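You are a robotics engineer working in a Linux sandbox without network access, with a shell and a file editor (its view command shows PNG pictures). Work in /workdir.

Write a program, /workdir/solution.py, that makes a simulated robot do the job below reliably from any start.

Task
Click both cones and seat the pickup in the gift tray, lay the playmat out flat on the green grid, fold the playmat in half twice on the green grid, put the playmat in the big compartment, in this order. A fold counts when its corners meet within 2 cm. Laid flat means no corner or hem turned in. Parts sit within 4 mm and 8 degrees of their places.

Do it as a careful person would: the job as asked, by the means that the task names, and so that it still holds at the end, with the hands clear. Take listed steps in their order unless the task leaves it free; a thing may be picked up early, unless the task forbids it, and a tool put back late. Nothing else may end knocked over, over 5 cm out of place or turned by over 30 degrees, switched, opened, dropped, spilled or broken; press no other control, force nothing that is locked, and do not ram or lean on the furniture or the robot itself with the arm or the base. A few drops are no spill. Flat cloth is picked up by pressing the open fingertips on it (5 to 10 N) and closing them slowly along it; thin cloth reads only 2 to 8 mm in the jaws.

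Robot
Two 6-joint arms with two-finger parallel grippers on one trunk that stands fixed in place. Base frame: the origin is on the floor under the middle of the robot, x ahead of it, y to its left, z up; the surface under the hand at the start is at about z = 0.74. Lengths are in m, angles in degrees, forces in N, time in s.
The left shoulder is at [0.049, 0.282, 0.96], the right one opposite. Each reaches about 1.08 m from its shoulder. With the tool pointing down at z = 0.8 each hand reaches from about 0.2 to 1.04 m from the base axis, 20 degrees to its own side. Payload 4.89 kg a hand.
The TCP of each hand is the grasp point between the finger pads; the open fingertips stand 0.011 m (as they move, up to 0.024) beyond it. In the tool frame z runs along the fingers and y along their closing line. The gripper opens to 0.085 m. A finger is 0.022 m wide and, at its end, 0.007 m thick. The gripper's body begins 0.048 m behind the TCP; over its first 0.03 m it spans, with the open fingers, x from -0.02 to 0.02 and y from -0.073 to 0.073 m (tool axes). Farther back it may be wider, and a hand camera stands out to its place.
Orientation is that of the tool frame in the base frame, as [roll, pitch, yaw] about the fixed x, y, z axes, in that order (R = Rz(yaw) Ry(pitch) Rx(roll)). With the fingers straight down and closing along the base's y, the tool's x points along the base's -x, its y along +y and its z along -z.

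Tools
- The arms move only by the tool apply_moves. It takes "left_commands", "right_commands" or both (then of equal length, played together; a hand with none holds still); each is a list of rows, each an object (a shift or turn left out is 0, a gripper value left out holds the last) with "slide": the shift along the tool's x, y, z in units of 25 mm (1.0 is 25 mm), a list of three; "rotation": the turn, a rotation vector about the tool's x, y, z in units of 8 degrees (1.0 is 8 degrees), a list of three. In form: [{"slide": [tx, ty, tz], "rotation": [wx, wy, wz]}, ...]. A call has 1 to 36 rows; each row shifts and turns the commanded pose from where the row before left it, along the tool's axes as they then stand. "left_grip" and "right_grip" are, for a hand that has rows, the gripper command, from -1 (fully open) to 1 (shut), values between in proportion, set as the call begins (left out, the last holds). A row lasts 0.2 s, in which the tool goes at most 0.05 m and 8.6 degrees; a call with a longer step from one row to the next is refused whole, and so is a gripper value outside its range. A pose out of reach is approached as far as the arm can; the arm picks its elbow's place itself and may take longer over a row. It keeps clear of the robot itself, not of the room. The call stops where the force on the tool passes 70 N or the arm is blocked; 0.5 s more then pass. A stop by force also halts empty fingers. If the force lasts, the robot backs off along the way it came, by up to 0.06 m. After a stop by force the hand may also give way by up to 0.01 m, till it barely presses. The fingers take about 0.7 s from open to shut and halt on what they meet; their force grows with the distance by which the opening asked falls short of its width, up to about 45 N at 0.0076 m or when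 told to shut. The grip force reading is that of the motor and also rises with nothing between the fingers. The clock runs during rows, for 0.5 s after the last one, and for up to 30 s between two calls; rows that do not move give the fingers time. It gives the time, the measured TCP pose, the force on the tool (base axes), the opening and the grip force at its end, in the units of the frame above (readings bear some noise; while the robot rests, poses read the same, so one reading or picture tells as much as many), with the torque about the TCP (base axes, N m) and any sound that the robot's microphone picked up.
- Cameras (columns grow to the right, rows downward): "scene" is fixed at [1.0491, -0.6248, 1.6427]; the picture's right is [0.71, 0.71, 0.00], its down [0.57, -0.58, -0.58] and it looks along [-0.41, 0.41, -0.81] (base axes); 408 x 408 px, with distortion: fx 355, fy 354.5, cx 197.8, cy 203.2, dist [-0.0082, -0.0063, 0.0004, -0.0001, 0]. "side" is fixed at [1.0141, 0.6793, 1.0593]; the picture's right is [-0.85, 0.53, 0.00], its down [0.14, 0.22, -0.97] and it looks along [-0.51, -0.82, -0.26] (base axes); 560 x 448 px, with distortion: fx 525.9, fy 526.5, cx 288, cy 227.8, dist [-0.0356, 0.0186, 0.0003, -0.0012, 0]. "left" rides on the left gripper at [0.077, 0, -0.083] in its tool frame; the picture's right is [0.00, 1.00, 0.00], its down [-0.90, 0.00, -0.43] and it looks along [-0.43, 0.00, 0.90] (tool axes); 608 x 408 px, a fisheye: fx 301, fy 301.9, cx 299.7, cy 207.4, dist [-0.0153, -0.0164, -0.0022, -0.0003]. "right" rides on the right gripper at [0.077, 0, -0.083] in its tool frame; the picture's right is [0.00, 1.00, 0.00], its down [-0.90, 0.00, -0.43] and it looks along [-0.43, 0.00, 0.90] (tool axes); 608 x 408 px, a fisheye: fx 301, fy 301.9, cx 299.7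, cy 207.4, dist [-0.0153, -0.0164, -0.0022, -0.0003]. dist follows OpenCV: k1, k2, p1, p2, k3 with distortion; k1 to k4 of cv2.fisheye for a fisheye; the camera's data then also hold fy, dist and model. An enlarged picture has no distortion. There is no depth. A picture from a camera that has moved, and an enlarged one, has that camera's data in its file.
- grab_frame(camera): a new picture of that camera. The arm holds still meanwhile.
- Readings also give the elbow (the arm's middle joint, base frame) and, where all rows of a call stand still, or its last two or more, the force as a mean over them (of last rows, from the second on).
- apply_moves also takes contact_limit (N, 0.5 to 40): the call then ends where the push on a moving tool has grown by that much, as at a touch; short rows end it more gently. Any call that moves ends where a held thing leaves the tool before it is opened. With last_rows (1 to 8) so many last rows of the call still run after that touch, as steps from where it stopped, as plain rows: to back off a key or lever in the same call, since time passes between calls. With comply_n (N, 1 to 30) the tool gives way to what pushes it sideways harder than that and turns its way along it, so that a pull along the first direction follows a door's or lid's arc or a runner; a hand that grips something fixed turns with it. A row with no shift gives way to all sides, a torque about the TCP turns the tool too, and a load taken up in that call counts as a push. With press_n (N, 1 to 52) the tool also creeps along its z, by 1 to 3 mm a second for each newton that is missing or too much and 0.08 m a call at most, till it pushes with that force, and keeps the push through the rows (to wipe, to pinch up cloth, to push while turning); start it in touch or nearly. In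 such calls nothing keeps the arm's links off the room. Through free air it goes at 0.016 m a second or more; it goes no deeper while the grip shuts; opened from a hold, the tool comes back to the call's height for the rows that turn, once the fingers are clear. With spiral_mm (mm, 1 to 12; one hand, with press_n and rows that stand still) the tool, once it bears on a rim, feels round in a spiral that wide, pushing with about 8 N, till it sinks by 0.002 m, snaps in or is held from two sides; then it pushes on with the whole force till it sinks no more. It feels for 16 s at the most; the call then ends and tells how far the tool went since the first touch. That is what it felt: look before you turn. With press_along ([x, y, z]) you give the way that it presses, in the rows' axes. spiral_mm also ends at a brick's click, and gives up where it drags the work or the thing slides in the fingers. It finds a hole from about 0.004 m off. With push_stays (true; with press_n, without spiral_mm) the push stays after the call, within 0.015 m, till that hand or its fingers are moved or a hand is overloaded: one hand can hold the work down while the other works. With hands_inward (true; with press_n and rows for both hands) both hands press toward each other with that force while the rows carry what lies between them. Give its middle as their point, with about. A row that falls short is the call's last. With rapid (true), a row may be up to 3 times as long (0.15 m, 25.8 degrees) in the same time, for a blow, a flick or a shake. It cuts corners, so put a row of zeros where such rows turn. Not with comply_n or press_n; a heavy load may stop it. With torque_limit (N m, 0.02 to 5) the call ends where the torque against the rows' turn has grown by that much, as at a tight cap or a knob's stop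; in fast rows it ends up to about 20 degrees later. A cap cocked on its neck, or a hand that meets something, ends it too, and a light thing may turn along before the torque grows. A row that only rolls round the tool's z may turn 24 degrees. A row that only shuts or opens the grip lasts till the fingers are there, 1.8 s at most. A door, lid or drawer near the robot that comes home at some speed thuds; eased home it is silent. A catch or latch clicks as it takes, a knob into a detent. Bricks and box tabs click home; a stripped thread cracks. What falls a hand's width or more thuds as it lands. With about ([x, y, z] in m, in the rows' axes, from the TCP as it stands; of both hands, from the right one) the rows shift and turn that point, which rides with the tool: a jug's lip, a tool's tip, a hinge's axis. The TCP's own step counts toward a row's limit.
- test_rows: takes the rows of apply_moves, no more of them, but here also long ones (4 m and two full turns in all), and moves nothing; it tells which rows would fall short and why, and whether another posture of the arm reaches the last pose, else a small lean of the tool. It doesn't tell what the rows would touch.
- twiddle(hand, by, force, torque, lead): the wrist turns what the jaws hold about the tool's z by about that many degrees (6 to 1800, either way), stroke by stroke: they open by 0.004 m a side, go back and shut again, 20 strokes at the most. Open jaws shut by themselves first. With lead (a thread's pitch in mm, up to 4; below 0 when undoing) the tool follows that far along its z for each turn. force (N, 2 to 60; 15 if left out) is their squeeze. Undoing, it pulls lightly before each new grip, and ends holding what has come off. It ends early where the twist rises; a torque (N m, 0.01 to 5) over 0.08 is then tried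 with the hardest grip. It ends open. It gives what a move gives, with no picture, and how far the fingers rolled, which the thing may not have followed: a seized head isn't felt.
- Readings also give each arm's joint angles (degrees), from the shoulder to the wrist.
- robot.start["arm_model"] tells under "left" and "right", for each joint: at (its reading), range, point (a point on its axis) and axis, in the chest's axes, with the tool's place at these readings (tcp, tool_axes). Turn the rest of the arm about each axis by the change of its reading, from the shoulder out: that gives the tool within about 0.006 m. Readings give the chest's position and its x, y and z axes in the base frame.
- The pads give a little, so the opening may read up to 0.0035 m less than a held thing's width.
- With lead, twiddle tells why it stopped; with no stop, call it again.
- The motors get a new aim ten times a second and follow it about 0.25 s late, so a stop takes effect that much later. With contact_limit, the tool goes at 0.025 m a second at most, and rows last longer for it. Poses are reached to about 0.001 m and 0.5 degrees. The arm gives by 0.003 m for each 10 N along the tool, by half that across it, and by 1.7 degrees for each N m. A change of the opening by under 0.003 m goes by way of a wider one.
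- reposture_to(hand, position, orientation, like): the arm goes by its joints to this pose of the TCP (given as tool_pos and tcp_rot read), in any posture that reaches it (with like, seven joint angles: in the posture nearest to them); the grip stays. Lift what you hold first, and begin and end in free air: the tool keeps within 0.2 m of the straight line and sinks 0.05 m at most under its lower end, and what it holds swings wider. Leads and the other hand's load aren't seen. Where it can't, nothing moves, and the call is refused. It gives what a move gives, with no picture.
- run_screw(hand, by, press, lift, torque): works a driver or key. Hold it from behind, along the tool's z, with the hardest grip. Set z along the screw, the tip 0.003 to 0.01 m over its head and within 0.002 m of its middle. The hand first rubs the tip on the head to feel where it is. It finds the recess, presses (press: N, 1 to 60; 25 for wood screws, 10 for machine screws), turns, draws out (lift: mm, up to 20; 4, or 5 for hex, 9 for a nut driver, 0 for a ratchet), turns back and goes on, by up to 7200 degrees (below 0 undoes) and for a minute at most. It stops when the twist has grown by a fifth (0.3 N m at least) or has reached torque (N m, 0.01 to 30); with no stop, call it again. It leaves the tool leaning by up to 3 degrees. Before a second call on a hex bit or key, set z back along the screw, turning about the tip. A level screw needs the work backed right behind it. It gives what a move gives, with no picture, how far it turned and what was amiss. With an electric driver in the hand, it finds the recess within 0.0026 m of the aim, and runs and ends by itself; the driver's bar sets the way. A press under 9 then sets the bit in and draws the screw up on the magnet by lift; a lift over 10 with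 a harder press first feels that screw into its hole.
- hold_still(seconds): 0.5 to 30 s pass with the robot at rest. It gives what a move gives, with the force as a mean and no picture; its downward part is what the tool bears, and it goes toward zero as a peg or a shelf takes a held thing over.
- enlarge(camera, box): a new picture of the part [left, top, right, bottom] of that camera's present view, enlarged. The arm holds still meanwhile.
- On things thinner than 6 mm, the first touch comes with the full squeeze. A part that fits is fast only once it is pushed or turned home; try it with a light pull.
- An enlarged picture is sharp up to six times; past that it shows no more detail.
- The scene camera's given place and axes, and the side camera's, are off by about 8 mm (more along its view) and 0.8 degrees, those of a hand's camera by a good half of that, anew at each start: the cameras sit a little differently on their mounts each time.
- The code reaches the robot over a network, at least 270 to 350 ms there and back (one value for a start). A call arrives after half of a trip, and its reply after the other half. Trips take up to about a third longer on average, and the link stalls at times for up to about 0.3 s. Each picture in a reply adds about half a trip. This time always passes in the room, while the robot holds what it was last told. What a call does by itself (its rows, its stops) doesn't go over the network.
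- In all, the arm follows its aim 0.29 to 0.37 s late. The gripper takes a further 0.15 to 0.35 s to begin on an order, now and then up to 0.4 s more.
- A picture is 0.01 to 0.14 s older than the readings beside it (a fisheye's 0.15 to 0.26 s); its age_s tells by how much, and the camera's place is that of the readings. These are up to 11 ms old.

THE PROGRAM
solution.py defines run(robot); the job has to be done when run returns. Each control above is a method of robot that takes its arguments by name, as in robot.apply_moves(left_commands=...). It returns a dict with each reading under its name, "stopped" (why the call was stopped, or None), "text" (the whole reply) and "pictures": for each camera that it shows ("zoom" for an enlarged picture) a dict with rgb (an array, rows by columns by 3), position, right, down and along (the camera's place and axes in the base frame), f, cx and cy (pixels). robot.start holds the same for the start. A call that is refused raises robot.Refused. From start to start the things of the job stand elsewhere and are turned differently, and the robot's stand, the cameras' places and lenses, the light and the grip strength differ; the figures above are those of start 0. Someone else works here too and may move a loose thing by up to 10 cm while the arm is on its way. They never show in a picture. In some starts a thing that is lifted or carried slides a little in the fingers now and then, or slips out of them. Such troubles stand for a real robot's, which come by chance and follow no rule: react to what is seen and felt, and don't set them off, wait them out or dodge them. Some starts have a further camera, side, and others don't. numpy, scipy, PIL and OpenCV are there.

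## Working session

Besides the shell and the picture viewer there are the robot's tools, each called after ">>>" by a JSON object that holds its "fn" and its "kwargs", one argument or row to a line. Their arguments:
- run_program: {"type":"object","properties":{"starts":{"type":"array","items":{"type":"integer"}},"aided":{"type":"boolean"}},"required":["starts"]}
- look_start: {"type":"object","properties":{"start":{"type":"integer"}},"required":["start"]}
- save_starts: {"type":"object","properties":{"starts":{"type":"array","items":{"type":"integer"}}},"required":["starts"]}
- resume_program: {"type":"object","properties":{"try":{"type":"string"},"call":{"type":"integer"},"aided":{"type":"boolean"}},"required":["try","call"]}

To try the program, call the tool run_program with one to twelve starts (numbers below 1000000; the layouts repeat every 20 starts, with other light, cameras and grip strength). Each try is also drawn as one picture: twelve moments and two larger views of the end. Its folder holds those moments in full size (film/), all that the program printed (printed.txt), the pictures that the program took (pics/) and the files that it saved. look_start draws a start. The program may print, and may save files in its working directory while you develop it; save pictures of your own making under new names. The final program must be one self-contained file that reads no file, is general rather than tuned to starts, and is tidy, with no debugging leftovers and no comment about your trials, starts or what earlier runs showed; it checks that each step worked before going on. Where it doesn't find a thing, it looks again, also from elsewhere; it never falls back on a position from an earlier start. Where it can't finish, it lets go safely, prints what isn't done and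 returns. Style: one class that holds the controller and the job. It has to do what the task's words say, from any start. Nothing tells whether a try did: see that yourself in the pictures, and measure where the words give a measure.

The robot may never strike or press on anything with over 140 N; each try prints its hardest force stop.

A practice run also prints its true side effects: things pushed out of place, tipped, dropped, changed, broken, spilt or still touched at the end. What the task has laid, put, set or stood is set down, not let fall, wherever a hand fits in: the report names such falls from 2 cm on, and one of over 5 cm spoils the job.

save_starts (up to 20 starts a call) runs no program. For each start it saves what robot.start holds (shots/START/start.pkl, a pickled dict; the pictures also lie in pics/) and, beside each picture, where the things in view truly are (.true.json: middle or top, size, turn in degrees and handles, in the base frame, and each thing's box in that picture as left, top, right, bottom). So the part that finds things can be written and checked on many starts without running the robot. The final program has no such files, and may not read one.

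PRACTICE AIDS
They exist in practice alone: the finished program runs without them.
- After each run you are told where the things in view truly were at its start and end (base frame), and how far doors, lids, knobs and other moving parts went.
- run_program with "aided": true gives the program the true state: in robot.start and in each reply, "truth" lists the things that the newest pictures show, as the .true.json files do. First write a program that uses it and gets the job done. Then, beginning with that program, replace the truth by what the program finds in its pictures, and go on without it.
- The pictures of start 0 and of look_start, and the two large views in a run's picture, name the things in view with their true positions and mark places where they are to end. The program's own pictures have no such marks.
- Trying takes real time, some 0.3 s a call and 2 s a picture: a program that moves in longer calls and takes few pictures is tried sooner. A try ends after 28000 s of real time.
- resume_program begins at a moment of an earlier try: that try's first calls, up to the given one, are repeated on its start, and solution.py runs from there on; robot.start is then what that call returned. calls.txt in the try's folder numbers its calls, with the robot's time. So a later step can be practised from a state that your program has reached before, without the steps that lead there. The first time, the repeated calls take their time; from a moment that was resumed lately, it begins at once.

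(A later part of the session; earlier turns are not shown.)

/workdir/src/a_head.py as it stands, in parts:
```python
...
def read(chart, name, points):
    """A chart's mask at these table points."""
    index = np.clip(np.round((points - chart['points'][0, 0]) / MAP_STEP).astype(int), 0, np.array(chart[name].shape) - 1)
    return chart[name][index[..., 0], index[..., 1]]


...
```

```bash
cd /workdir; for s in 20 22 23 24 26 27 28 29 33 36 38 39; do echo "=== $s"; grep -E "VARIANT" runs/040_start$s/log.txt | python3 -c "
import sys,ast
l=sys.stdin.read()[8:]; v=ast.literal_eval(l); print({k:v[k] for k in ('iron','align','splayN','force2','offset')})"; grep -E "scan TRUE|flatness|square|spread plan|GIVE|FAILED|stretched.*left" runs/040_start$s/log.txt | sed -E 's/call [0-9]+ pic [0-9]+ //; s/np.float64//g' | cut -c1-130; done
```

```text
=== 20
{'iron': 'wipe', 'align': 0, 'splayN': 16, 'force2': 7, 'offset': 0.068}
180.7 scan TRUE [[685, 70, 1], [450, -150, 1], [466, -150, 1], [742, -103, 1]] 0.49
180.7 flatness [ 0.58  -0.099 31.032] [0.353 0.188] 0.467 [0.059 0.059 0.015 0.   ] -0.001 -0.004
180.7 spread plan 0.6 19 0 (False, -0.011, (144.77992400858278)) {-1: array([ 0.695, -0.108]), 1: array([0.641, 0.029])}
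199.5 scan TRUE [[695, 70, 1], [460, -152, 1], [491, -190, 1], [783, -189, 1]] 0.67
199.5 flatness [ 0.586 -0.118 19.44 ] [0.328 0.291] 0.64 [0.057 0.055 0.013 0.015] -0.001 -0.029
199.5 spread plan 0.72 19 0 (False, -0.011, (144.9293381844021)) {-1: array([ 0.735, -0.189]), 1: array([0.656, 0.024])}
221.4 stretched 0.113 left [0.388, -0.0107, 1.1476, -89.9998, 0.2, 0.1] F [-0.9, -1.3, 0.4] w 0.0025 gf 8.2 ["stopped in row 1 (le
221.4 stretched 0.113 right [0.3878, -0.241, 1.1459, -89.9, -0.0005, 0.3] F [0.2, 0.8, -0.1] w 0.0021 gf 27.9 ["stopped in row 1 (
243.2 scan TRUE [[751, 33, 1], [496, -67, 1], [415, -258, 1], [774, -261, 2]] 0.93
243.2 flatness [ 0.589 -0.125  2.713] [0.36  0.301] 0.915 [0.053 0.058 0.059 0.025] -0.001 -0.023
243.2 spread plan 0.1 5 0 (False, -0.011, (171.66177947419862)) {-1: array([ 0.731, -0.242]), 1: array([ 0.711, -0.006])}
269.9 stretched 0.121 left [0.39, -0.0014, 1.1454, -89.9, -0.4, -0.0007] F [-0.6, -2.8, -0.7] w 0.003 gf 23.2 ["stopped in row 1 (
269.9 stretched 0.121 right [0.3875, -0.2475, 1.1454, -90.1, 0.0003, 0.2] F [-0.5, 2.3, -0.2] w 0.0022 gf 27.3 ["stopped in row 1 
291.6 scan TRUE [[784, 28, 1], [505, -6, 1], [418, -240, 1], [773, -270, 2]] 0.97
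291.6 flatness [ 0.603 -0.117 -2.787] [0.358 0.307] 0.952 [0.055 0.057 0.059 0.026] 0.02 -0.026
291.6 spread plan 0.41 -2 0 (False, -0.011, (174.49939430201778)) {-1: array([ 0.732, -0.248]), 1: array([ 0.736, -0.009])}
=== 22
{'iron': 'square', 'align': 0, 'splayN': 8, 'force2': 12, 'offset': 0.068}
VARIANT {'iron': 'square', 'wipe': 3, 'splayN': 8, 'insetN': 0.012, 'force2': 12, 'tilt': 35, 'align': 0, 'lean': 40, 'depth': 0.0
353.4 scan TRUE [[681, 32, 1], [469, -95, 1], [464, -129, 1], [727, -106, 1]] 0.43
353.4 flatness [ 0.569 -0.11  27.181] [0.328 0.171] 0.417 [0.056 0.05  0.019 0.   ] -0.001 -0.006
353.4 spread plan 0.41 22 0 (False, -0.011, (224.71866623303202)) {-1: array([ 0.681, -0.117]), 1: array([ 0.645, -0.005])}
371.7 scan TRUE [[695, 47, 1], [473, -98, 1], [499, -157, 1], [778, -209, 1]] 0.63
371.7 flatness [ 0.593 -0.137 18.848] [0.314 0.285] 0.616 [0.063 0.05  0.016 0.025] -0.001 -0.026
371.7 spread plan 0.25 19 0 (False, -0.011, (133.92813148439217)) {-1: array([ 0.73 , -0.207]), 1: array([0.663, 0.008])}
398.2 stretched 0.115 left [0.3876, -0.0082, 1.1451, -90.2, -0.2, 0.0007] F [0.1, -2.4, 0.7] w 0.0026 gf 35.0 ["stopped in row 1 (
398.2 stretched 0.115 right [0.3881, -0.2433, 1.1462, -90.1996, 0.5003, 0.0983] F [-0.8, 2.9, 0.0] w 0.0024 gf 15.2 ["stopped in r
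420.4 scan TRUE [[773, 7, 1], [429, -17, 11], [423, -294, 1], [773, -289, 1]] 0.98
420.4 flatness [ 0.597 -0.151  2.261] [0.365 0.304] 0.973 [0.063 0.055 0.058 0.05 ] 0.021 -0.018
420.4 square [ 8. 11.  6. 17.]
439.5 scan TRUE [[764, 4, 1], [425, -11, 11], [426, -291, 1], [779, -287, 1]] 0.96
439.5 flatness [ 0.598 -0.147  0.718] [0.364 0.299] 0.943 [0.064 0.06  0.058 0.051] 0.022 -0.024
439.5 square [11.  5. 16. 12.]
455.1 scan TRUE [[778, 10, 1], [430, -12, 11], [420, -299, 1], [779, -286, 2]] 1.0
455.1 flatness [ 0.6   -0.149  2.148] [0.369 0.307] 0.992 [0.064 0.06  0.06  0.051] 0.023 -0.018
455.1 square [ 3.  9.  3. 14.]
471.1 scan TRUE [[768, 0, 1], [431, -10, 11], [428, -294, 1], [783, -293, 1]] 0.95
471.1 flatness [ 0.604 -0.151  0.377] [0.362 0.301] 0.942 [0.064 0.059 0.06  0.052] 0.022 -0.019
471.1 square [11.  4. 15. 13.]
487.6 scan TRUE [[782, 6, 1], [432, -13, 11], [423, -304, 1], [782, -290, 2]] 1.0
487.6 flatness [ 0.602 -0.152  0.821] [0.366 0.312] 0.997 [0.064 0.06  0.06  0.053] 0.023 -0.013
=== 23
{'iron': 'wipe', 'align': 1, 'splayN': 0, 'force2': 18, 'offset': 0.068}
166.2 scan TRUE [[767, 162, 1], [560, 73, 2], [531, -71, 1], [841, -18, 1]] 0.58
166.2 flatness [ 0.663 -0.003 24.109] [0.323 0.22 ] 0.562 [0.066 0.059 0.019 0.006] -0.001 -0.01
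166.2 spread plan 0.11 23 0 (False, -0.011, (125.01006480221696)) {-1: array([ 0.794, -0.024]), 1: array([0.735, 0.12 ])}
183.5 scan TRUE [[782, 169, 1], [555, 52, 3], [566, -119, 1], [888, -104, 1]] 0.77
183.5 flatness [ 0.688 -0.03  21.428] [0.321 0.304] 0.75 [0.066 0.057 0.02  0.027] -0.001 -0.023
183.5 spread plan 0.05 21 0 (False, -0.011, (137.22723862621194)) {-1: array([ 0.841, -0.103]), 1: array([0.75 , 0.124])}
211.0 stretched 0.124 left [0.4864, 0.1003, 1.1463, -90.1, 0.2, -0.0003] F [0.5, -1.9, 0.8] w 0.0027 gf 24.0 ["stopped in row 1 (r
232.7 scan TRUE [[865, 127, 1], [515, 103, 3], [524, -186, 1], [880, -168, 2]] 0.99
232.7 flatness [ 0.695 -0.038  3.588] [0.364 0.306] 0.983 [0.062 0.057 0.059 0.057] 0.023 -0.024
280.3 scan TRUE [[875, 124, 1], [521, 89, 3], [545, -198, 1], [879, -173, 2]] 0.92
280.3 flatness [ 0.709 -0.037  3.9  ] [0.356 0.3  ] 0.914 [0.064 0.061 0.06  0.059] 0.023 -0.024
280.3 square [12. 17.  1. 13.]
295.1 scan TRUE [[872, 118, 1], [519, 97, 3], [538, -197, 1], [894, -177, 2]] 0.98
295.1 flatness [ 0.706 -0.042  3.26 ] [0.363 0.302] 0.967 [0.064 0.06  0.06  0.059] 0.022 -0.016
295.1 square [7. 4. 7. 5.]
=== 24
{'iron': 'square', 'align': 1, 'splayN': 16, 'force2': 7, 'offset': 0.068}
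VARIANT {'iron': 'square', 'wipe': 3, 'splayN': 16, 'insetN': 0.012, 'force2': 7, 'tilt': 35, 'align': 1, 'lean': 40, 'depth': 0.0
261.0 scan TRUE [[669, 146, 1], [474, -10, 1], [433, -65, 4], [730, -29, 2]] 0.46
261.0 flatness [ 0.573 -0.017 30.403] [0.326 0.195] 0.423 [0.064 0.058 0.013 0.003] -0.001 0.0
261.0 spread plan 0.95 20 0 (False, -0.011, (133.0939589406237)) {-1: array([ 0.681, -0.034]), 1: array([0.632, 0.096])}
278.4 scan TRUE [[676, 161, 1], [486, -12, 1], [461, -82, 1], [772, -115, 1]] 0.61
278.4 flatness [ 0.574 -0.033 19.271] [0.318 0.302] 0.59 [ 0.066  0.056 -0.     0.017] -0.001 -0.021
278.4 spread plan 0.3 20 0 (False, -0.011, (140.26290217220745)) {-1: array([ 0.723, -0.112]), 1: array([0.642, 0.11 ])}
298.9 stretched 0.119 left [0.3872, 0.0951, 1.1454, -90.1, -0.2, 0.0003] F [0.2, -3.0, 0.4] w 0.0019 gf 32.0 ["stopped in row 1 (l
298.9 stretched 0.119 right [0.388, -0.147, 1.1485, -89.6997, 0.1989, 0.201] F [0.2, 2.3, 0.1] w 0.0022 gf 34.1 ["stopped in row 1
319.7 scan TRUE [[754, 130, 2], [438, 123, 11], [417, -162, 1], [774, -165, 2]] 0.97
319.7 flatness [ 0.597 -0.022 -0.392] [0.358 0.306] 0.95 [0.051 0.057 0.059 0.051] 0.016 -0.028
319.7 square [ 9.  5. 23. 23.]
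334.8 scan TRUE [[790, 127, 4], [455, 118, 11], [422, -162, 1], [770, -161, 2]] 0.93
334.8 flatness [ 0.607 -0.017 -1.332] [0.362 0.302] 0.914 [0.058 0.054 0.059 0.05 ] 0.015 -0.019
334.8 square [ 2. 21.  5. 27.]
349.4 scan TRUE [[780, 108, 1], [454, 122, 11], [439, -164, 1], [788, -184, 1]] 0.93
349.4 flatness [ 0.618 -0.03  -2.886] [0.355 0.303] 0.92 [0.056 0.056 0.059 0.053] 0.021 -0.022
349.4 square [16.  4. 23. 14.]
364.2 scan TRUE [[802, 117, 3], [466, 114, 11], [431, -171, 1], [786, -178, 2]] 0.95
364.2 flatness [ 0.618 -0.028 -3.2  ] [0.357 0.311] 0.941 [0.062 0.059 0.059 0.053] 0.019 -0.006
364.2 square [ 4. 14.  5. 22.]
379.2 scan TRUE [[788, 107, 1], [457, 120, 11], [439, -164, 1], [794, -187, 2]] 0.95
379.2 flatness [ 0.622 -0.033 -3.48 ] [0.361 0.299] 0.933 [0.058 0.059 0.059 0.053] 0.021 -0.016
=== 26
{'iron': 'wipe', 'align': 0, 'splayN': 8, 'force2': 12, 'offset': 0.035}
171.2 scan TRUE [[729, 107, 1], [521, -56, 1], [508, -141, 1], [799, -55, 1]] 0.48
171.2 flatness [ 0.623 -0.055 27.3  ] [0.335 0.203] 0.466 [0.066 0.06  0.026 0.007] -0.001 -0.014
171.2 spread plan 0.22 23 0 (False, -0.011, (123.50997012558446)) {-1: array([ 0.75 , -0.064]), 1: array([0.696, 0.068])}
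188.3 scan TRUE [[737, 124, 1], [525, -56, 1], [536, -163, 1], [849, -146, 1]] 0.67
188.3 flatness [ 0.647 -0.076 22.512] [0.317 0.304] 0.651 [0.066 0.058 0.014 0.022] -0.001 -0.013
188.3 spread plan 0.06 23 0 (False, -0.011, (135.10713288622722)) {-1: array([ 0.8  , -0.146]), 1: array([0.704, 0.078])}
210.5 stretched 0.122 left [0.4363, 0.0488, 1.1481, -89.8992, 0.2995, 0.3005] F [-0.4, -1.4, -0.3] w 0.0025 gf 28.9 ["stopped in r
210.5 stretched 0.122 right [0.4374, -0.1987, 1.1475, -89.7997, 0.1993, 0.2007] F [1.0, 1.7, 0.9] w 0.0026 gf 19.8 ["stopped in ro
231.4 scan TRUE [[824, 77, 5], [482, 45, 18], [476, -234, 1], [833, -217, 2]] 0.99
231.4 flatness [ 0.65  -0.086  3.013] [0.369 0.306] 0.982 [0.065 0.055 0.059 0.047] 0.021 -0.027
278.4 scan TRUE [[839, 71, 1], [493, 51, 16], [507, -234, 1], [842, -214, 2]] 0.91
278.4 flatness [ 0.666 -0.081  1.801] [0.355 0.294] 0.904 [0.064 0.058 0.059 0.051] 0.023 -0.018
278.4 square [14. 19.  9. 14.]
293.1 scan TRUE [[837, 69, 1], [495, 54, 15], [502, -228, 1], [856, -224, 2]] 0.95
293.1 flatness [ 0.673 -0.084  0.904] [0.361 0.298] 0.937 [0.064 0.062 0.059 0.053] 0.022 -0.004
293.1 square [14.  3. 13. 10.]
307.9 scan TRUE [[849, 75, 1], [497, 51, 15], [496, -239, 1], [854, -223, 2]] 1.0
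307.9 flatness [ 0.67  -0.085  1.402] [0.363 0.31 ] 0.987 [0.064 0.063 0.059 0.053] 0.022 -0.004
=== 27
{'iron': 'square', 'align': 0, 'splayN': 0, 'force2': 18, 'offset': 0.035}
VARIANT {'iron': 'square', 'wipe': 3, 'splayN': 0, 'insetN': 0.022, 'force2': 18, 'tilt': 18, 'align': 0, 'lean': 40, 'depth': 0.0
198.4 scan TRUE [[720, 5, 5], [533, -169, 1], [492, -247, 1], [785, -182, 2]] 0.44
198.4 flatness [ 0.631 -0.167 32.501] [0.34  0.195] 0.414 [0.065 0.056 0.027 0.004] -0.001 -0.003
198.4 spread plan 0.59 19 0 (False, -0.011, (148.24852451335022)) {-1: array([ 0.737, -0.181]), 1: array([ 0.681, -0.038])}
216.6 scan TRUE [[730, 12, 1], [542, -166, 1], [509, -281, 1], [824, -269, 2]] 0.62
216.6 flatness [ 0.628 -0.181 18.115] [0.32  0.305] 0.597 [0.065 0.056 0.028 0.011] -0.001 -0.025
216.6 spread plan 0.5 19 0 (False, -0.011, (145.10143961682982)) {-1: array([ 0.777, -0.263]), 1: array([ 0.696, -0.038])}
237.9 stretched 0.120 left [0.439, -0.0539, 1.1464, -89.8002, 0.2003, -0.0993] F [-0.4, -1.8, -0.1] w 0.0023 gf 41.9 ["stopped in 
237.9 stretched 0.120 right [0.439, -0.2985, 1.1459, -89.7995, 0.2993, 0.201] F [0.1, 2.5, -0.4] w 0.0018 gf 42.0 ["stopped in row
259.9 scan TRUE [[801, -22, 5], [556, -66, 1], [470, -317, 1], [828, -317, 2]] 0.91
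259.9 flatness [ 0.645 -0.181  2.37 ] [0.358 0.302] 0.903 [0.054 0.057 0.059 0.015] -0.001 -0.03
259.9 spread plan 0.38 5 0 (False, -0.011, (162.98427669544537)) {-1: array([ 0.787, -0.299]), 1: array([ 0.772, -0.074])}
286.8 stretched 0.115 left [0.4388, -0.0572, 1.1476, -89.8008, -0.301, 0.299] F [-0.7, -1.5, -0.2] w 0.0029 gf 41.9 ["stopped in r
286.8 stretched 0.115 right [0.4383, -0.2909, 1.1455, -89.8001, 0.1003, -0.0997] F [0.7, 1.9, -1.0] w 0.0017 gf 41.5 ["stopped in 
308.3 scan TRUE [[791, -9, 1], [532, -23, 13], [472, -292, 1], [827, -303, 2]] 0.92
308.3 flatness [ 0.65  -0.162  0.295] [0.356 0.302] 0.91 [0.039 0.054 0.06  0.035] 0.012 -0.032
308.3 square [25.  7. 33. 43.]
324.4 scan TRUE [[727, 22, 1], [469, 33, 8], [425, -229, 1], [772, -269, 2]] 0.86
324.4 flatness [ 0.608 -0.113 -5.247] [0.358 0.289] 0.853 [0.041 0.06  0.06  0.032] 0.01 0.015
324.4 square [34.  2. 52. 40.]
340.4 scan TRUE [[775, 25, 11], [476, 25, 19], [418, -252, 2], [768, -269, 2]] 0.88
340.4 flatness [ 0.6   -0.117 -2.99 ] [0.352 0.304] 0.88 [0.055 0.06  0.06  0.047] 0.005 0.023
357.0 scan TRUE [[775, 25, 11], [470, 30, 14], [418, -252, 2], [768, -269, 2]] 0.89
357.0 flatness [ 0.6   -0.117 -2.979] [0.352 0.304] 0.881 [0.053 0.061 0.06  0.053] 0.004 0.023
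357.0 square [ 3. 15. 17. 33.]
372.4 scan TRUE [[766, 6, 32], [445, 37, 17], [422, -250, 1], [774, -276, 2]] 0.94
372.4 flatness [ 0.607 -0.119 -5.599] [0.366 0.299] 0.929 [0.057 0.061 0.06  0.06 ] 0.009 0.02
372.4 square [10.  7. 19.  4.]
387.6 scan TRUE [[777, 16, 21], [446, 35, 17], [416, -253, 1], [774, -258, 2]] 0.96
387.6 flatness [ 0.602 -0.116 -3.022] [0.361 0.3  ] 0.943 [0.054 0.06  0.059 0.059] 0.009 0.025
=== 28
{'iron': 'wipe', 'align': 1, 'splayN': 16, 'force2': 7, 'offset': 0.035}
190.7 scan TRUE [[681, 33, 7], [431, -96, 1], [426, -129, 1], [727, -150, 1]] 0.45
190.7 flatness [ 0.571 -0.121 24.112] [0.331 0.196] 0.427 [ 0.067  0.058  0.    -0.001] -0.001 -0.002
190.7 spread plan 1.16 14 0 (False, -0.011, (156.95626826951366)) {-1: array([ 0.68, -0.15]), 1: array([ 0.637, -0.006])}
208.6 scan TRUE [[688, 50, 1], [443, -92, 1], [450, -151, 1], [759, -236, 1]] 0.61
208.6 flatness [ 0.575 -0.135 14.133] [0.308 0.303] 0.583 [ 0.065  0.056 -0.     0.028] -0.001 -0.029
208.6 spread plan 0.8 14 0 (False, -0.011, (149.4509237428946)) {-1: array([ 0.711, -0.228]), 1: array([0.651, 0.   ])}
229.4 stretched 0.117 left [0.3881, -0.0061, 1.1474, -89.8002, -0.2003, 0.0993] F [-1.6, -2.1, -0.7] w 0.0024 gf 25.0 ["stopped in
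229.4 stretched 0.117 right [0.3891, -0.2448, 1.1485, -89.7978, 0.4982, 0.5017] F [0.0, 2.1, -0.1] w 0.0024 gf 20.1 ["stopped in r
249.9 scan TRUE [[790, 26, 1], [493, -15, 1], [420, -231, 1], [775, -269, 2]] 0.88
249.9 flatness [ 0.605 -0.116 -2.63 ] [0.358 0.303] 0.876 [0.055 0.058 0.06  0.027] 0.002 -0.02
249.9 spread plan 0.07 -2 0 (False, -0.011, (178.5891420787148)) {-1: array([ 0.733, -0.247]), 1: array([ 0.743, -0.014])}
275.1 stretched 0.121 left [0.3896, -0.0032, 1.1468, 90.2996, -0.1026, 0.4995] F [-0.2, -0.9, -0.6] w 0.0027 gf 3.3 ["stopped in r
295.7 scan TRUE [[783, 29, 1], [511, 4, 6], [408, -241, 1], [766, -268, 2]] 0.94
295.7 flatness [ 0.596 -0.114 -3.39 ] [0.359 0.312] 0.934 [0.059 0.059 0.059 0.02 ] -0.0 -0.019
295.7 spread plan 0.25 -3 0 (False, -0.011, (177.02064212707916)) {-1: array([ 0.724, -0.245]), 1: array([ 0.737, -0.004])}
=== 29
{'iron': 'square', 'align': 1, 'splayN': 8, 'force2': 12, 'offset': 0.035}
VARIANT {'iron': 'square', 'wipe': 3, 'splayN': 8, 'insetN': 0.012, 'force2': 12, 'tilt': 18, 'align': 1, 'lean': 40, 'depth': 0.0
191.6 scan TRUE [[640, 95, 1], [391, -44, 1], [445, -46, 1], [672, -72, 1]] 0.47
191.6 flatness [ 0.522 -0.062 25.159] [0.345 0.196] 0.447 [0.056 0.045 0.006 0.   ] -0.001 -0.002
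191.6 spread plan 0.08 15 0 (False, -0.011, (150.95489664071715)) {-1: array([ 0.634, -0.084]), 1: array([0.594, 0.057])}
209.4 scan TRUE [[647, 110, 3], [394, -44, 1], [449, -50, 1], [685, -109, 1]] 0.57
209.4 flatness [ 0.512 -0.049 12.529] [0.332 0.26 ] 0.539 [0.06  0.046 0.005 0.014] -0.001 -0.011
209.4 spread plan 0.23 13 0 (False, -0.011, (152.77018085971483)) {-1: array([ 0.651, -0.122]), 1: array([0.604, 0.068])}
227.1 scan TRUE [[658, 108, 1], [398, -41, 1], [453, -55, 1], [688, -109, 1]] 0.58
227.1 flatness [ 0.518 -0.049 11.03 ] [0.329 0.263] 0.554 [0.057 0.042 0.006 0.016] -0.001 -0.018
227.1 spread plan 0.59 11 0 (False, -0.011, (154.89630382410223)) {-1: array([ 0.655, -0.126]), 1: array([0.615, 0.065])}
249.7 stretched 0.099 left [0.3378, 0.0284, 1.1474, -89.9297, -11.3004, 0.2822] F [0.9, -2.9, 0.0] w 0.0027 gf 20.2 ["stopped in r
249.7 stretched 0.099 right [0.3376, -0.1827, 1.1469, -89.6897, 11.7993, 0.1625] F [0.1, 2.9, 0.4] w 0.0037 gf 19.9 ["stopped in r
271.7 scan TRUE [[715, 65, 1], [436, 55, 11], [374, -205, 1], [726, -172, 1]] 0.84
271.7 flatness [ 0.55  -0.073  0.   ] [0.353 0.277] 0.822 [0.043 0.04  0.059 0.038] -0.001 -0.033
271.7 spread plan 0.58 -189 -180 (False, -0.011, (165.08240555895662)) {-1: array([0.452, 0.029]), 1: array([ 0.417, -0.182])}
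287.6 scan TRUE [[724, 71, 1], [423, 103, 14], [355, -169, 1], [709, -163, 1]] 0.89
287.6 flatness [ 0.548 -0.049 -7.933] [0.352 0.298] 0.873 [0.046 0.039 0.059 0.046] -0.0 -0.016
287.6 square [10. 26. 25. 30.]
303.6 scan TRUE [[742, 38, 1], [420, 106, 15], [368, -170, 1], [715, -190, 1]] 0.85
303.6 flatness [ 0.56  -0.055 -8.326] [0.349 0.292] 0.843 [0.058 0.041 0.059 0.053] -0.0 -0.015
303.6 spread plan 0.53 -190 -180 (False, -0.011, (163.3974976460118)) {-1: array([0.457, 0.071]), 1: array([ 0.414, -0.153])}
330.4 stretched 0.118 left [0.7527, 0.0462, 1.1468, 89.8113, -1.0044, -1.2966] F [0.6, -1.2, -0.2] w 0.0025 gf 19.8 ["stopped in r
353.3 scan TRUE [[698, 90, 1], [371, 61, 15], [369, -223, 1], [725, -196, 1]] 0.95
353.3 flatness [ 0.538 -0.07   3.515] [0.356 0.302] 0.934 [0.061 0.058 0.058 0.046] 0.008 -0.028
353.3 square [ 6. 13. 14. 22.]
372.7 scan TRUE [[695, 86, 1], [359, 63, 17], [376, -219, 1], [728, -201, 1]] 0.94
372.7 flatness [ 0.54  -0.066  2.987] [0.36  0.299] 0.923 [0.061 0.061 0.058 0.051] 0.011 -0.014
372.7 square [14.  5. 17. 11.]
388.1 scan TRUE [[708, 96, 1], [361, 56, 17], [369, -231, 1], [727, -199, 1]] 1.0
388.1 flatness [ 0.538 -0.068  2.968] [0.359 0.312] 0.979 [0.064 0.06  0.059 0.051] 0.012 -0.016
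388.1 square [ 5. 10.  1. 15.]
406.7 scan TRUE [[698, 89, 1], [356, 64, 17], [376, -222, 1], [724, -199, 1]] 0.95
406.7 flatness [ 0.536 -0.065  3.311] [0.358 0.3  ] 0.937 [0.063 0.06  0.058 0.051] 0.022 -0.01
406.7 square [13.  7. 12.  9.]
421.7 scan TRUE [[708, 98, 1], [361, 59, 17], [369, -231, 1], [724, -198, 1]] 1.0
421.7 flatness [ 0.539 -0.069  5.112] [0.369 0.306] 0.985 [0.064 0.06  0.059 0.052] 0.022 -0.015
=== 33
{'iron': 'wipe', 'align': 0, 'splayN': 0, 'force2': 18, 'offset': 0}
199.1 scan TRUE [[657, 24, 1], [468, -141, 2], [479, -208, 1], [742, -156, 3]] 0.49
199.1 flatness [ 0.567 -0.148 31.759] [0.332 0.208] 0.459 [0.066 0.059 0.01  0.   ] -0.001 -0.008
199.1 spread plan 0.09 26 0 (False, -0.011, (121.55035254104502)) {-1: array([ 0.693, -0.159]), 1: array([ 0.626, -0.019])}
216.5 scan TRUE [[673, 28, 1], [470, -142, 3], [524, -236, 1], [793, -239, 3]] 0.65
216.5 flatness [ 0.588 -0.176 24.578] [0.321 0.302] 0.621 [0.066 0.057 0.003 0.02 ] -0.001 -0.018
216.5 spread plan 0.06 25 0 (False, -0.011, (131.48769820150892)) {-1: array([ 0.745, -0.239]), 1: array([ 0.642, -0.02 ])}
243.1 stretched 0.121 left [0.3905, -0.0517, 1.1474, -89.7005, -0.2016, 0.2989] F [0.6, -1.8, -0.5] w 0.0023 gf 29.6 ["stopped in 
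243.1 stretched 0.121 right [0.3897, -0.2983, 1.1497, -89.6986, 0.3979, 0.4021] F [-0.3, 2.2, 0.0] w 0.0021 gf 38.8 ["stopped in r
264.8 scan TRUE [[773, -22, 1], [443, -58, 18], [421, -330, 5], [778, -317, 4]] 0.99
264.8 flatness [ 0.594 -0.18   1.206] [0.363 0.31 ] 0.975 [0.063 0.056 0.059 0.039] 0.022 -0.023
313.2 scan TRUE [[775, -15, 1], [428, -58, 18], [443, -338, 2], [779, -312, 5]] 0.92
313.2 flatness [ 0.607 -0.175  3.97 ] [0.358 0.3  ] 0.912 [0.064 0.06  0.06  0.051] 0.022 -0.029
313.2 square [11. 18.  1. 19.]
332.2 scan TRUE [[768, -25, 1], [426, -47, 17], [442, -332, 2], [794, -316, 4]] 0.94
332.2 flatness [ 0.608 -0.18   2.77 ] [0.361 0.297] 0.929 [0.062 0.059 0.06  0.052] 0.021 -0.015
332.2 square [13.  5. 13. 10.]
347.3 scan TRUE [[779, -18, 1], [428, -51, 17], [436, -342, 3], [792, -314, 4]] 1.0
347.3 flatness [ 0.608 -0.183  4.64 ] [0.366 0.306] 0.978 [0.063 0.059 0.06  0.052] 0.022 -0.017
=== 36
{'iron': 'square', 'align': 0, 'splayN': 16, 'force2': 7, 'offset': 0}
VARIANT {'iron': 'square', 'wipe': 3, 'splayN': 16, 'insetN': 0.012, 'force2': 7, 'tilt': 0, 'align': 0, 'lean': 40, 'depth': 0.04
203.8 scan TRUE [[742, 132, 1], [527, -20, 2], [532, -25, 1], [778, -1, 1]] 0.43
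203.8 flatness [ 0.62  -0.006 24.644] [0.334 0.169] 0.408 [0.054 0.049 0.023 0.   ] -0.001 -0.005
203.8 spread plan 0.37 21 0 (False, -0.011, (217.27985537125)) {-1: array([ 0.741, -0.013]), 1: array([0.7  , 0.094])}
222.6 scan TRUE [[783, 119, 1], [545, -22, 1], [576, -72, 1], [832, -111, 1]] 0.6
222.6 flatness [ 0.653 -0.04  14.387] [0.327 0.258] 0.581 [0.056 0.043 0.017 0.009] -0.001 -0.02
222.6 spread plan 0.24 15 0 (False, -0.011, (151.94056093982007)) {-1: array([ 0.79 , -0.107]), 1: array([0.737, 0.081])}
240.1 scan TRUE [[794, 121, 1], [546, -23, 1], [581, -76, 1], [842, -113, 1]] 0.63
240.1 flatness [ 0.662 -0.039 13.69 ] [0.329 0.262] 0.602 [0.059 0.042 0.012 0.01 ] -0.001 -0.011
240.1 spread plan 0.08 14 0 (False, -0.011, (149.53341453367332)) {-1: array([ 0.8  , -0.111]), 1: array([0.752, 0.08 ])}
263.9 stretched 0.097 left [0.4401, 0.079, 1.1454, -90.0307, -11.6999, 0.3021] F [-0.4, -2.0, 0.0] w 0.0032 gf 22.1 ["stopped in r
286.0 scan TRUE [[815, 98, 1], [487, 87, 10], [491, -198, 1], [818, -119, 1]] 0.87
286.0 flatness [ 0.649 -0.039  4.052] [0.354 0.297] 0.859 [0.05  0.037 0.059 0.05 ] -0.0 -0.022
286.0 square [ 5. 32. 26. 22.]
302.1 scan TRUE [[821, 76, 1], [486, 86, 10], [494, -196, 1], [833, -145, 1]] 0.85
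302.1 flatness [ 0.66  -0.044  3.699] [0.353 0.291] 0.839 [0.057 0.043 0.057 0.055] -0.0 -0.016
302.1 spread plan 0.18 4 0 (False, -0.011, (165.285691780747)) {-1: array([ 0.797, -0.149]), 1: array([0.787, 0.046])}
318.7 scan TRUE [[832, 95, 1], [493, 84, 10], [500, -199, 1], [841, -139, 1]] 0.87
318.7 flatness [ 0.666 -0.044  4.764] [0.356 0.293] 0.864 [0.064 0.043 0.058 0.055] -0.0 -0.007
336.9 scan TRUE [[852, 79, 1], [518, 73, 10], [520, -212, 1], [863, -158, 1]] 0.87
336.9 flatness [ 0.688 -0.058  4.069] [0.355 0.293] 0.864 [0.065 0.042 0.057 0.056] -0.0 0.013
355.3 scan TRUE [[875, 63, 1], [540, 62, 10], [538, -223, 1], [882, -174, 1]] 0.87
355.3 flatness [ 0.709 -0.072  3.1  ] [0.355 0.293] 0.864 [0.063 0.043 0.058 0.055] -0.0 0.032
355.3 square [11. 19. 24. 15.]
371.7 scan TRUE [[891, 80, 1], [539, 59, 10], [537, -232, 1], [881, -158, 1]] 0.92
371.7 flatness [ 0.714 -0.077  2.701] [0.369 0.298] 0.915 [0.064 0.043 0.059 0.055] -0.0 0.032
371.7 square [ 5. 28. 13. 18.]
387.7 scan TRUE [[893, 48, 1], [556, 57, 10], [551, -226, 1], [894, -183, 1]] 0.86
387.7 flatness [ 0.725 -0.081  1.091] [0.35  0.293] 0.855 [0.062 0.039 0.058 0.055] -0.0 0.041
387.7 square [12. 23. 26. 15.]
403.9 scan TRUE [[908, 70, 1], [555, 55, 10], [546, -235, 1], [891, -167, 1]] 0.92
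403.9 flatness [ 0.727 -0.084  1.95 ] [0.372 0.298] 0.914 [0.065 0.039 0.059 0.056] -0.0 0.048
=== 38
{'iron': 'wipe', 'align': 1, 'splayN': 8, 'force2': 12, 'offset': 0}
190.8 scan TRUE [[623, 50, 1], [422, -107, 1], [418, -132, 1], [660, -66, 1]] 0.41
190.8 flatness [ 0.52  -0.103 29.745] [0.332 0.169] 0.378 [ 0.056  0.041  0.007 -0.001] -0.001 -0.008
190.8 spread plan 1.41 22 0 (False, -0.011, (211.6604353509792)) {-1: array([ 0.631, -0.093]), 1: array([0.589, 0.001])}
208.9 scan TRUE [[635, 64, 1], [423, -108, 1], [449, -171, 1], [712, -153, 1]] 0.62
208.9 flatness [ 0.54  -0.126 24.228] [0.328 0.272] 0.6 [0.067 0.038 0.019 0.022] -0.001 -0.03
208.9 spread plan 0.38 22 0 (False, -0.011, (136.77247498093433)) {-1: array([ 0.686, -0.179]), 1: array([0.604, 0.014])}
224.8 scan TRUE [[644, 69, 1], [425, -107, 1], [450, -172, 1], [721, -154, 1]] 0.64
224.8 flatness [ 0.541 -0.119 21.251] [0.328 0.277] 0.612 [0.066 0.038 0.    0.022] -0.001 -0.022
224.8 spread plan 0.4 21 0 (False, -0.011, (137.25180799933563)) {-1: array([ 0.693, -0.179]), 1: array([0.614, 0.018])}
250.9 stretched 0.108 left [0.3378, -0.0172, 1.1465, -89.7003, 0.201, -0.199] F [0.3, -2.3, -0.4] w 0.0021 gf 40.9 ["stopped in ro
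250.9 stretched 0.108 right [0.3407, -0.2365, 1.1467, -89.7994, 0.0976, 0.7003] F [0.1, 2.5, 0.7] w 0.0032 gf 40.4 ["stopped in ro
272.5 scan TRUE [[723, 18, 1], [378, -16, 11], [379, -295, 1], [709, -220, 1]] 0.93
272.5 flatness [ 0.549 -0.14   3.79 ] [0.368 0.295] 0.915 [0.063 0.035 0.059 0.051] -0.0 -0.024
323.0 scan TRUE [[728, 37, 1], [388, -4, 11], [381, -269, 1], [711, -195, 1]] 0.87
323.0 flatness [ 0.556 -0.119  5.492] [0.373 0.285] 0.854 [0.064 0.037 0.057 0.051] -0.0 -0.031
341.3 scan TRUE [[739, 27, 1], [393, 0, 11], [381, -276, 1], [727, -208, 1]] 0.9
341.3 flatness [ 0.561 -0.125  3.2  ] [0.373 0.29 ] 0.894 [0.064 0.037 0.059 0.051] -0.0 -0.02
359.6 scan TRUE [[755, 14, 1], [410, -6, 11], [395, -284, 1], [742, -222, 1]] 0.91
359.6 flatness [ 0.577 -0.135  1.981] [0.37  0.291] 0.899 [0.065 0.037 0.06  0.051] -0.0 -0.003
359.6 square [ 3. 29. 11. 22.]
378.5 scan TRUE [[758, -19, 1], [421, -5, 10], [412, -285, 1], [756, -247, 1]] 0.86
378.5 flatness [ 0.588 -0.146 -0.392] [0.346 0.29 ] 0.85 [0.063 0.035 0.059 0.055] -0.0 -0.0
378.5 spread plan 0.4 1 0 (False, -0.011, (174.9035631674307)) {-1: array([ 0.718, -0.254]), 1: array([ 0.713, -0.048])}
394.9 scan TRUE [[770, -5, 1], [427, -6, 11], [421, -289, 1], [766, -239, 1]] 0.88
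394.9 flatness [ 0.595 -0.144  0.899] [0.35  0.291] 0.87 [0.064 0.034 0.059 0.055] -0.0 0.011
394.9 square [ 9. 24. 20. 17.]
413.8 scan TRUE [[778, -30, 1], [442, -10, 11], [429, -291, 1], [773, -260, 1]] 0.85
413.8 flatness [ 0.605 -0.153 -0.824] [0.345 0.29 ] 0.841 [0.062 0.035 0.059 0.056] -0.0 0.017
413.8 spread plan 0.43 0 0 (False, -0.011, (172.3164433015177)) {-1: array([ 0.734, -0.264]), 1: array([ 0.731, -0.06 ])}
430.3 scan TRUE [[793, -23, 1], [449, -12, 11], [436, -294, 1], [782, -257, 1]] 0.88
430.3 flatness [ 0.614 -0.155 -0.685] [0.352 0.291] 0.868 [0.063 0.038 0.059 0.055] -0.0 0.031
=== 39
{'iron': 'square', 'align': 1, 'splayN': 0, 'force2': 18, 'offset': 0}
VARIANT {'iron': 'square', 'wipe': 3, 'splayN': 0, 'insetN': 0.022, 'force2': 18, 'tilt': 0, 'align': 1, 'lean': 40, 'depth': 0.04
207.6 scan TRUE [[773, 55, 1], [578, -104, 1], [567, -137, 1], [843, -122, 1]] 0.47
207.6 flatness [ 0.671 -0.111 28.528] [0.337 0.2  ] 0.456 [0.06  0.06  0.    0.004] -0.001 0.0
207.6 spread plan 0.46 21 0 (False, -0.011, (140.99765969991816)) {-1: array([ 0.795, -0.125]), 1: array([0.737, 0.008])}
224.5 scan TRUE [[776, 71, 1], [583, -104, 1], [598, -175, 1], [881, -193, 1]] 0.64
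224.5 flatness [ 0.681 -0.128 21.917] [0.321 0.295] 0.623 [ 0.061  0.056 -0.     0.017] -0.001 -0.024
224.5 spread plan 0.23 22 0 (False, -0.011, (136.56801091399214)) {-1: array([ 0.834, -0.196]), 1: array([0.745, 0.016])}
251.1 stretched 0.117 left [0.4861, -0.0083, 1.1457, -89.7999, 0.0997, 0.1003] F [-0.7, -1.5, -0.1] w 0.0025 gf 20.5 ["stopped in 
251.1 stretched 0.117 right [0.4889, -0.2462, 1.1484, -89.5995, 0.1979, 0.3014] F [0.4, 2.0, -0.9] w 0.0025 gf 20.8 ["stopped in r
272.3 scan TRUE [[848, 31, 3], [546, 24, 18], [517, -255, 1], [874, -261, 2]] 0.95
272.3 flatness [ 0.694 -0.12  -0.798] [0.363 0.31 ] 0.952 [0.051 0.056 0.059 0.049] 0.018 -0.024
272.3 square [ 7.  5. 28. 28.]
288.2 scan TRUE [[855, 26, 3], [525, 25, 18], [519, -255, 1], [871, -262, 1]] 0.94
288.2 flatness [ 0.692 -0.117 -1.353] [0.364 0.299] 0.945 [0.059 0.061 0.06  0.051] 0.023 -0.022
288.2 square [12.  4. 19. 12.]
303.1 scan TRUE [[872, 36, 3], [529, 22, 18], [511, -265, 1], [870, -260, 1]] 1.0
303.1 flatness [ 0.691 -0.118  0.   ] [0.368 0.312] 1.006 [0.063 0.061 0.06  0.051] 0.023 -0.018
303.1 square [ 3.  8.  3. 14.]
318.0 scan TRUE [[866, 30, 3], [522, 26, 15], [516, -263, 1], [872, -264, 1]] 0.97
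318.0 flatness [ 0.691 -0.119 -0.363] [0.364 0.305] 0.985 [0.065 0.061 0.061 0.054] 0.023 -0.02
318.0 square [6. 4. 7. 8.]
```

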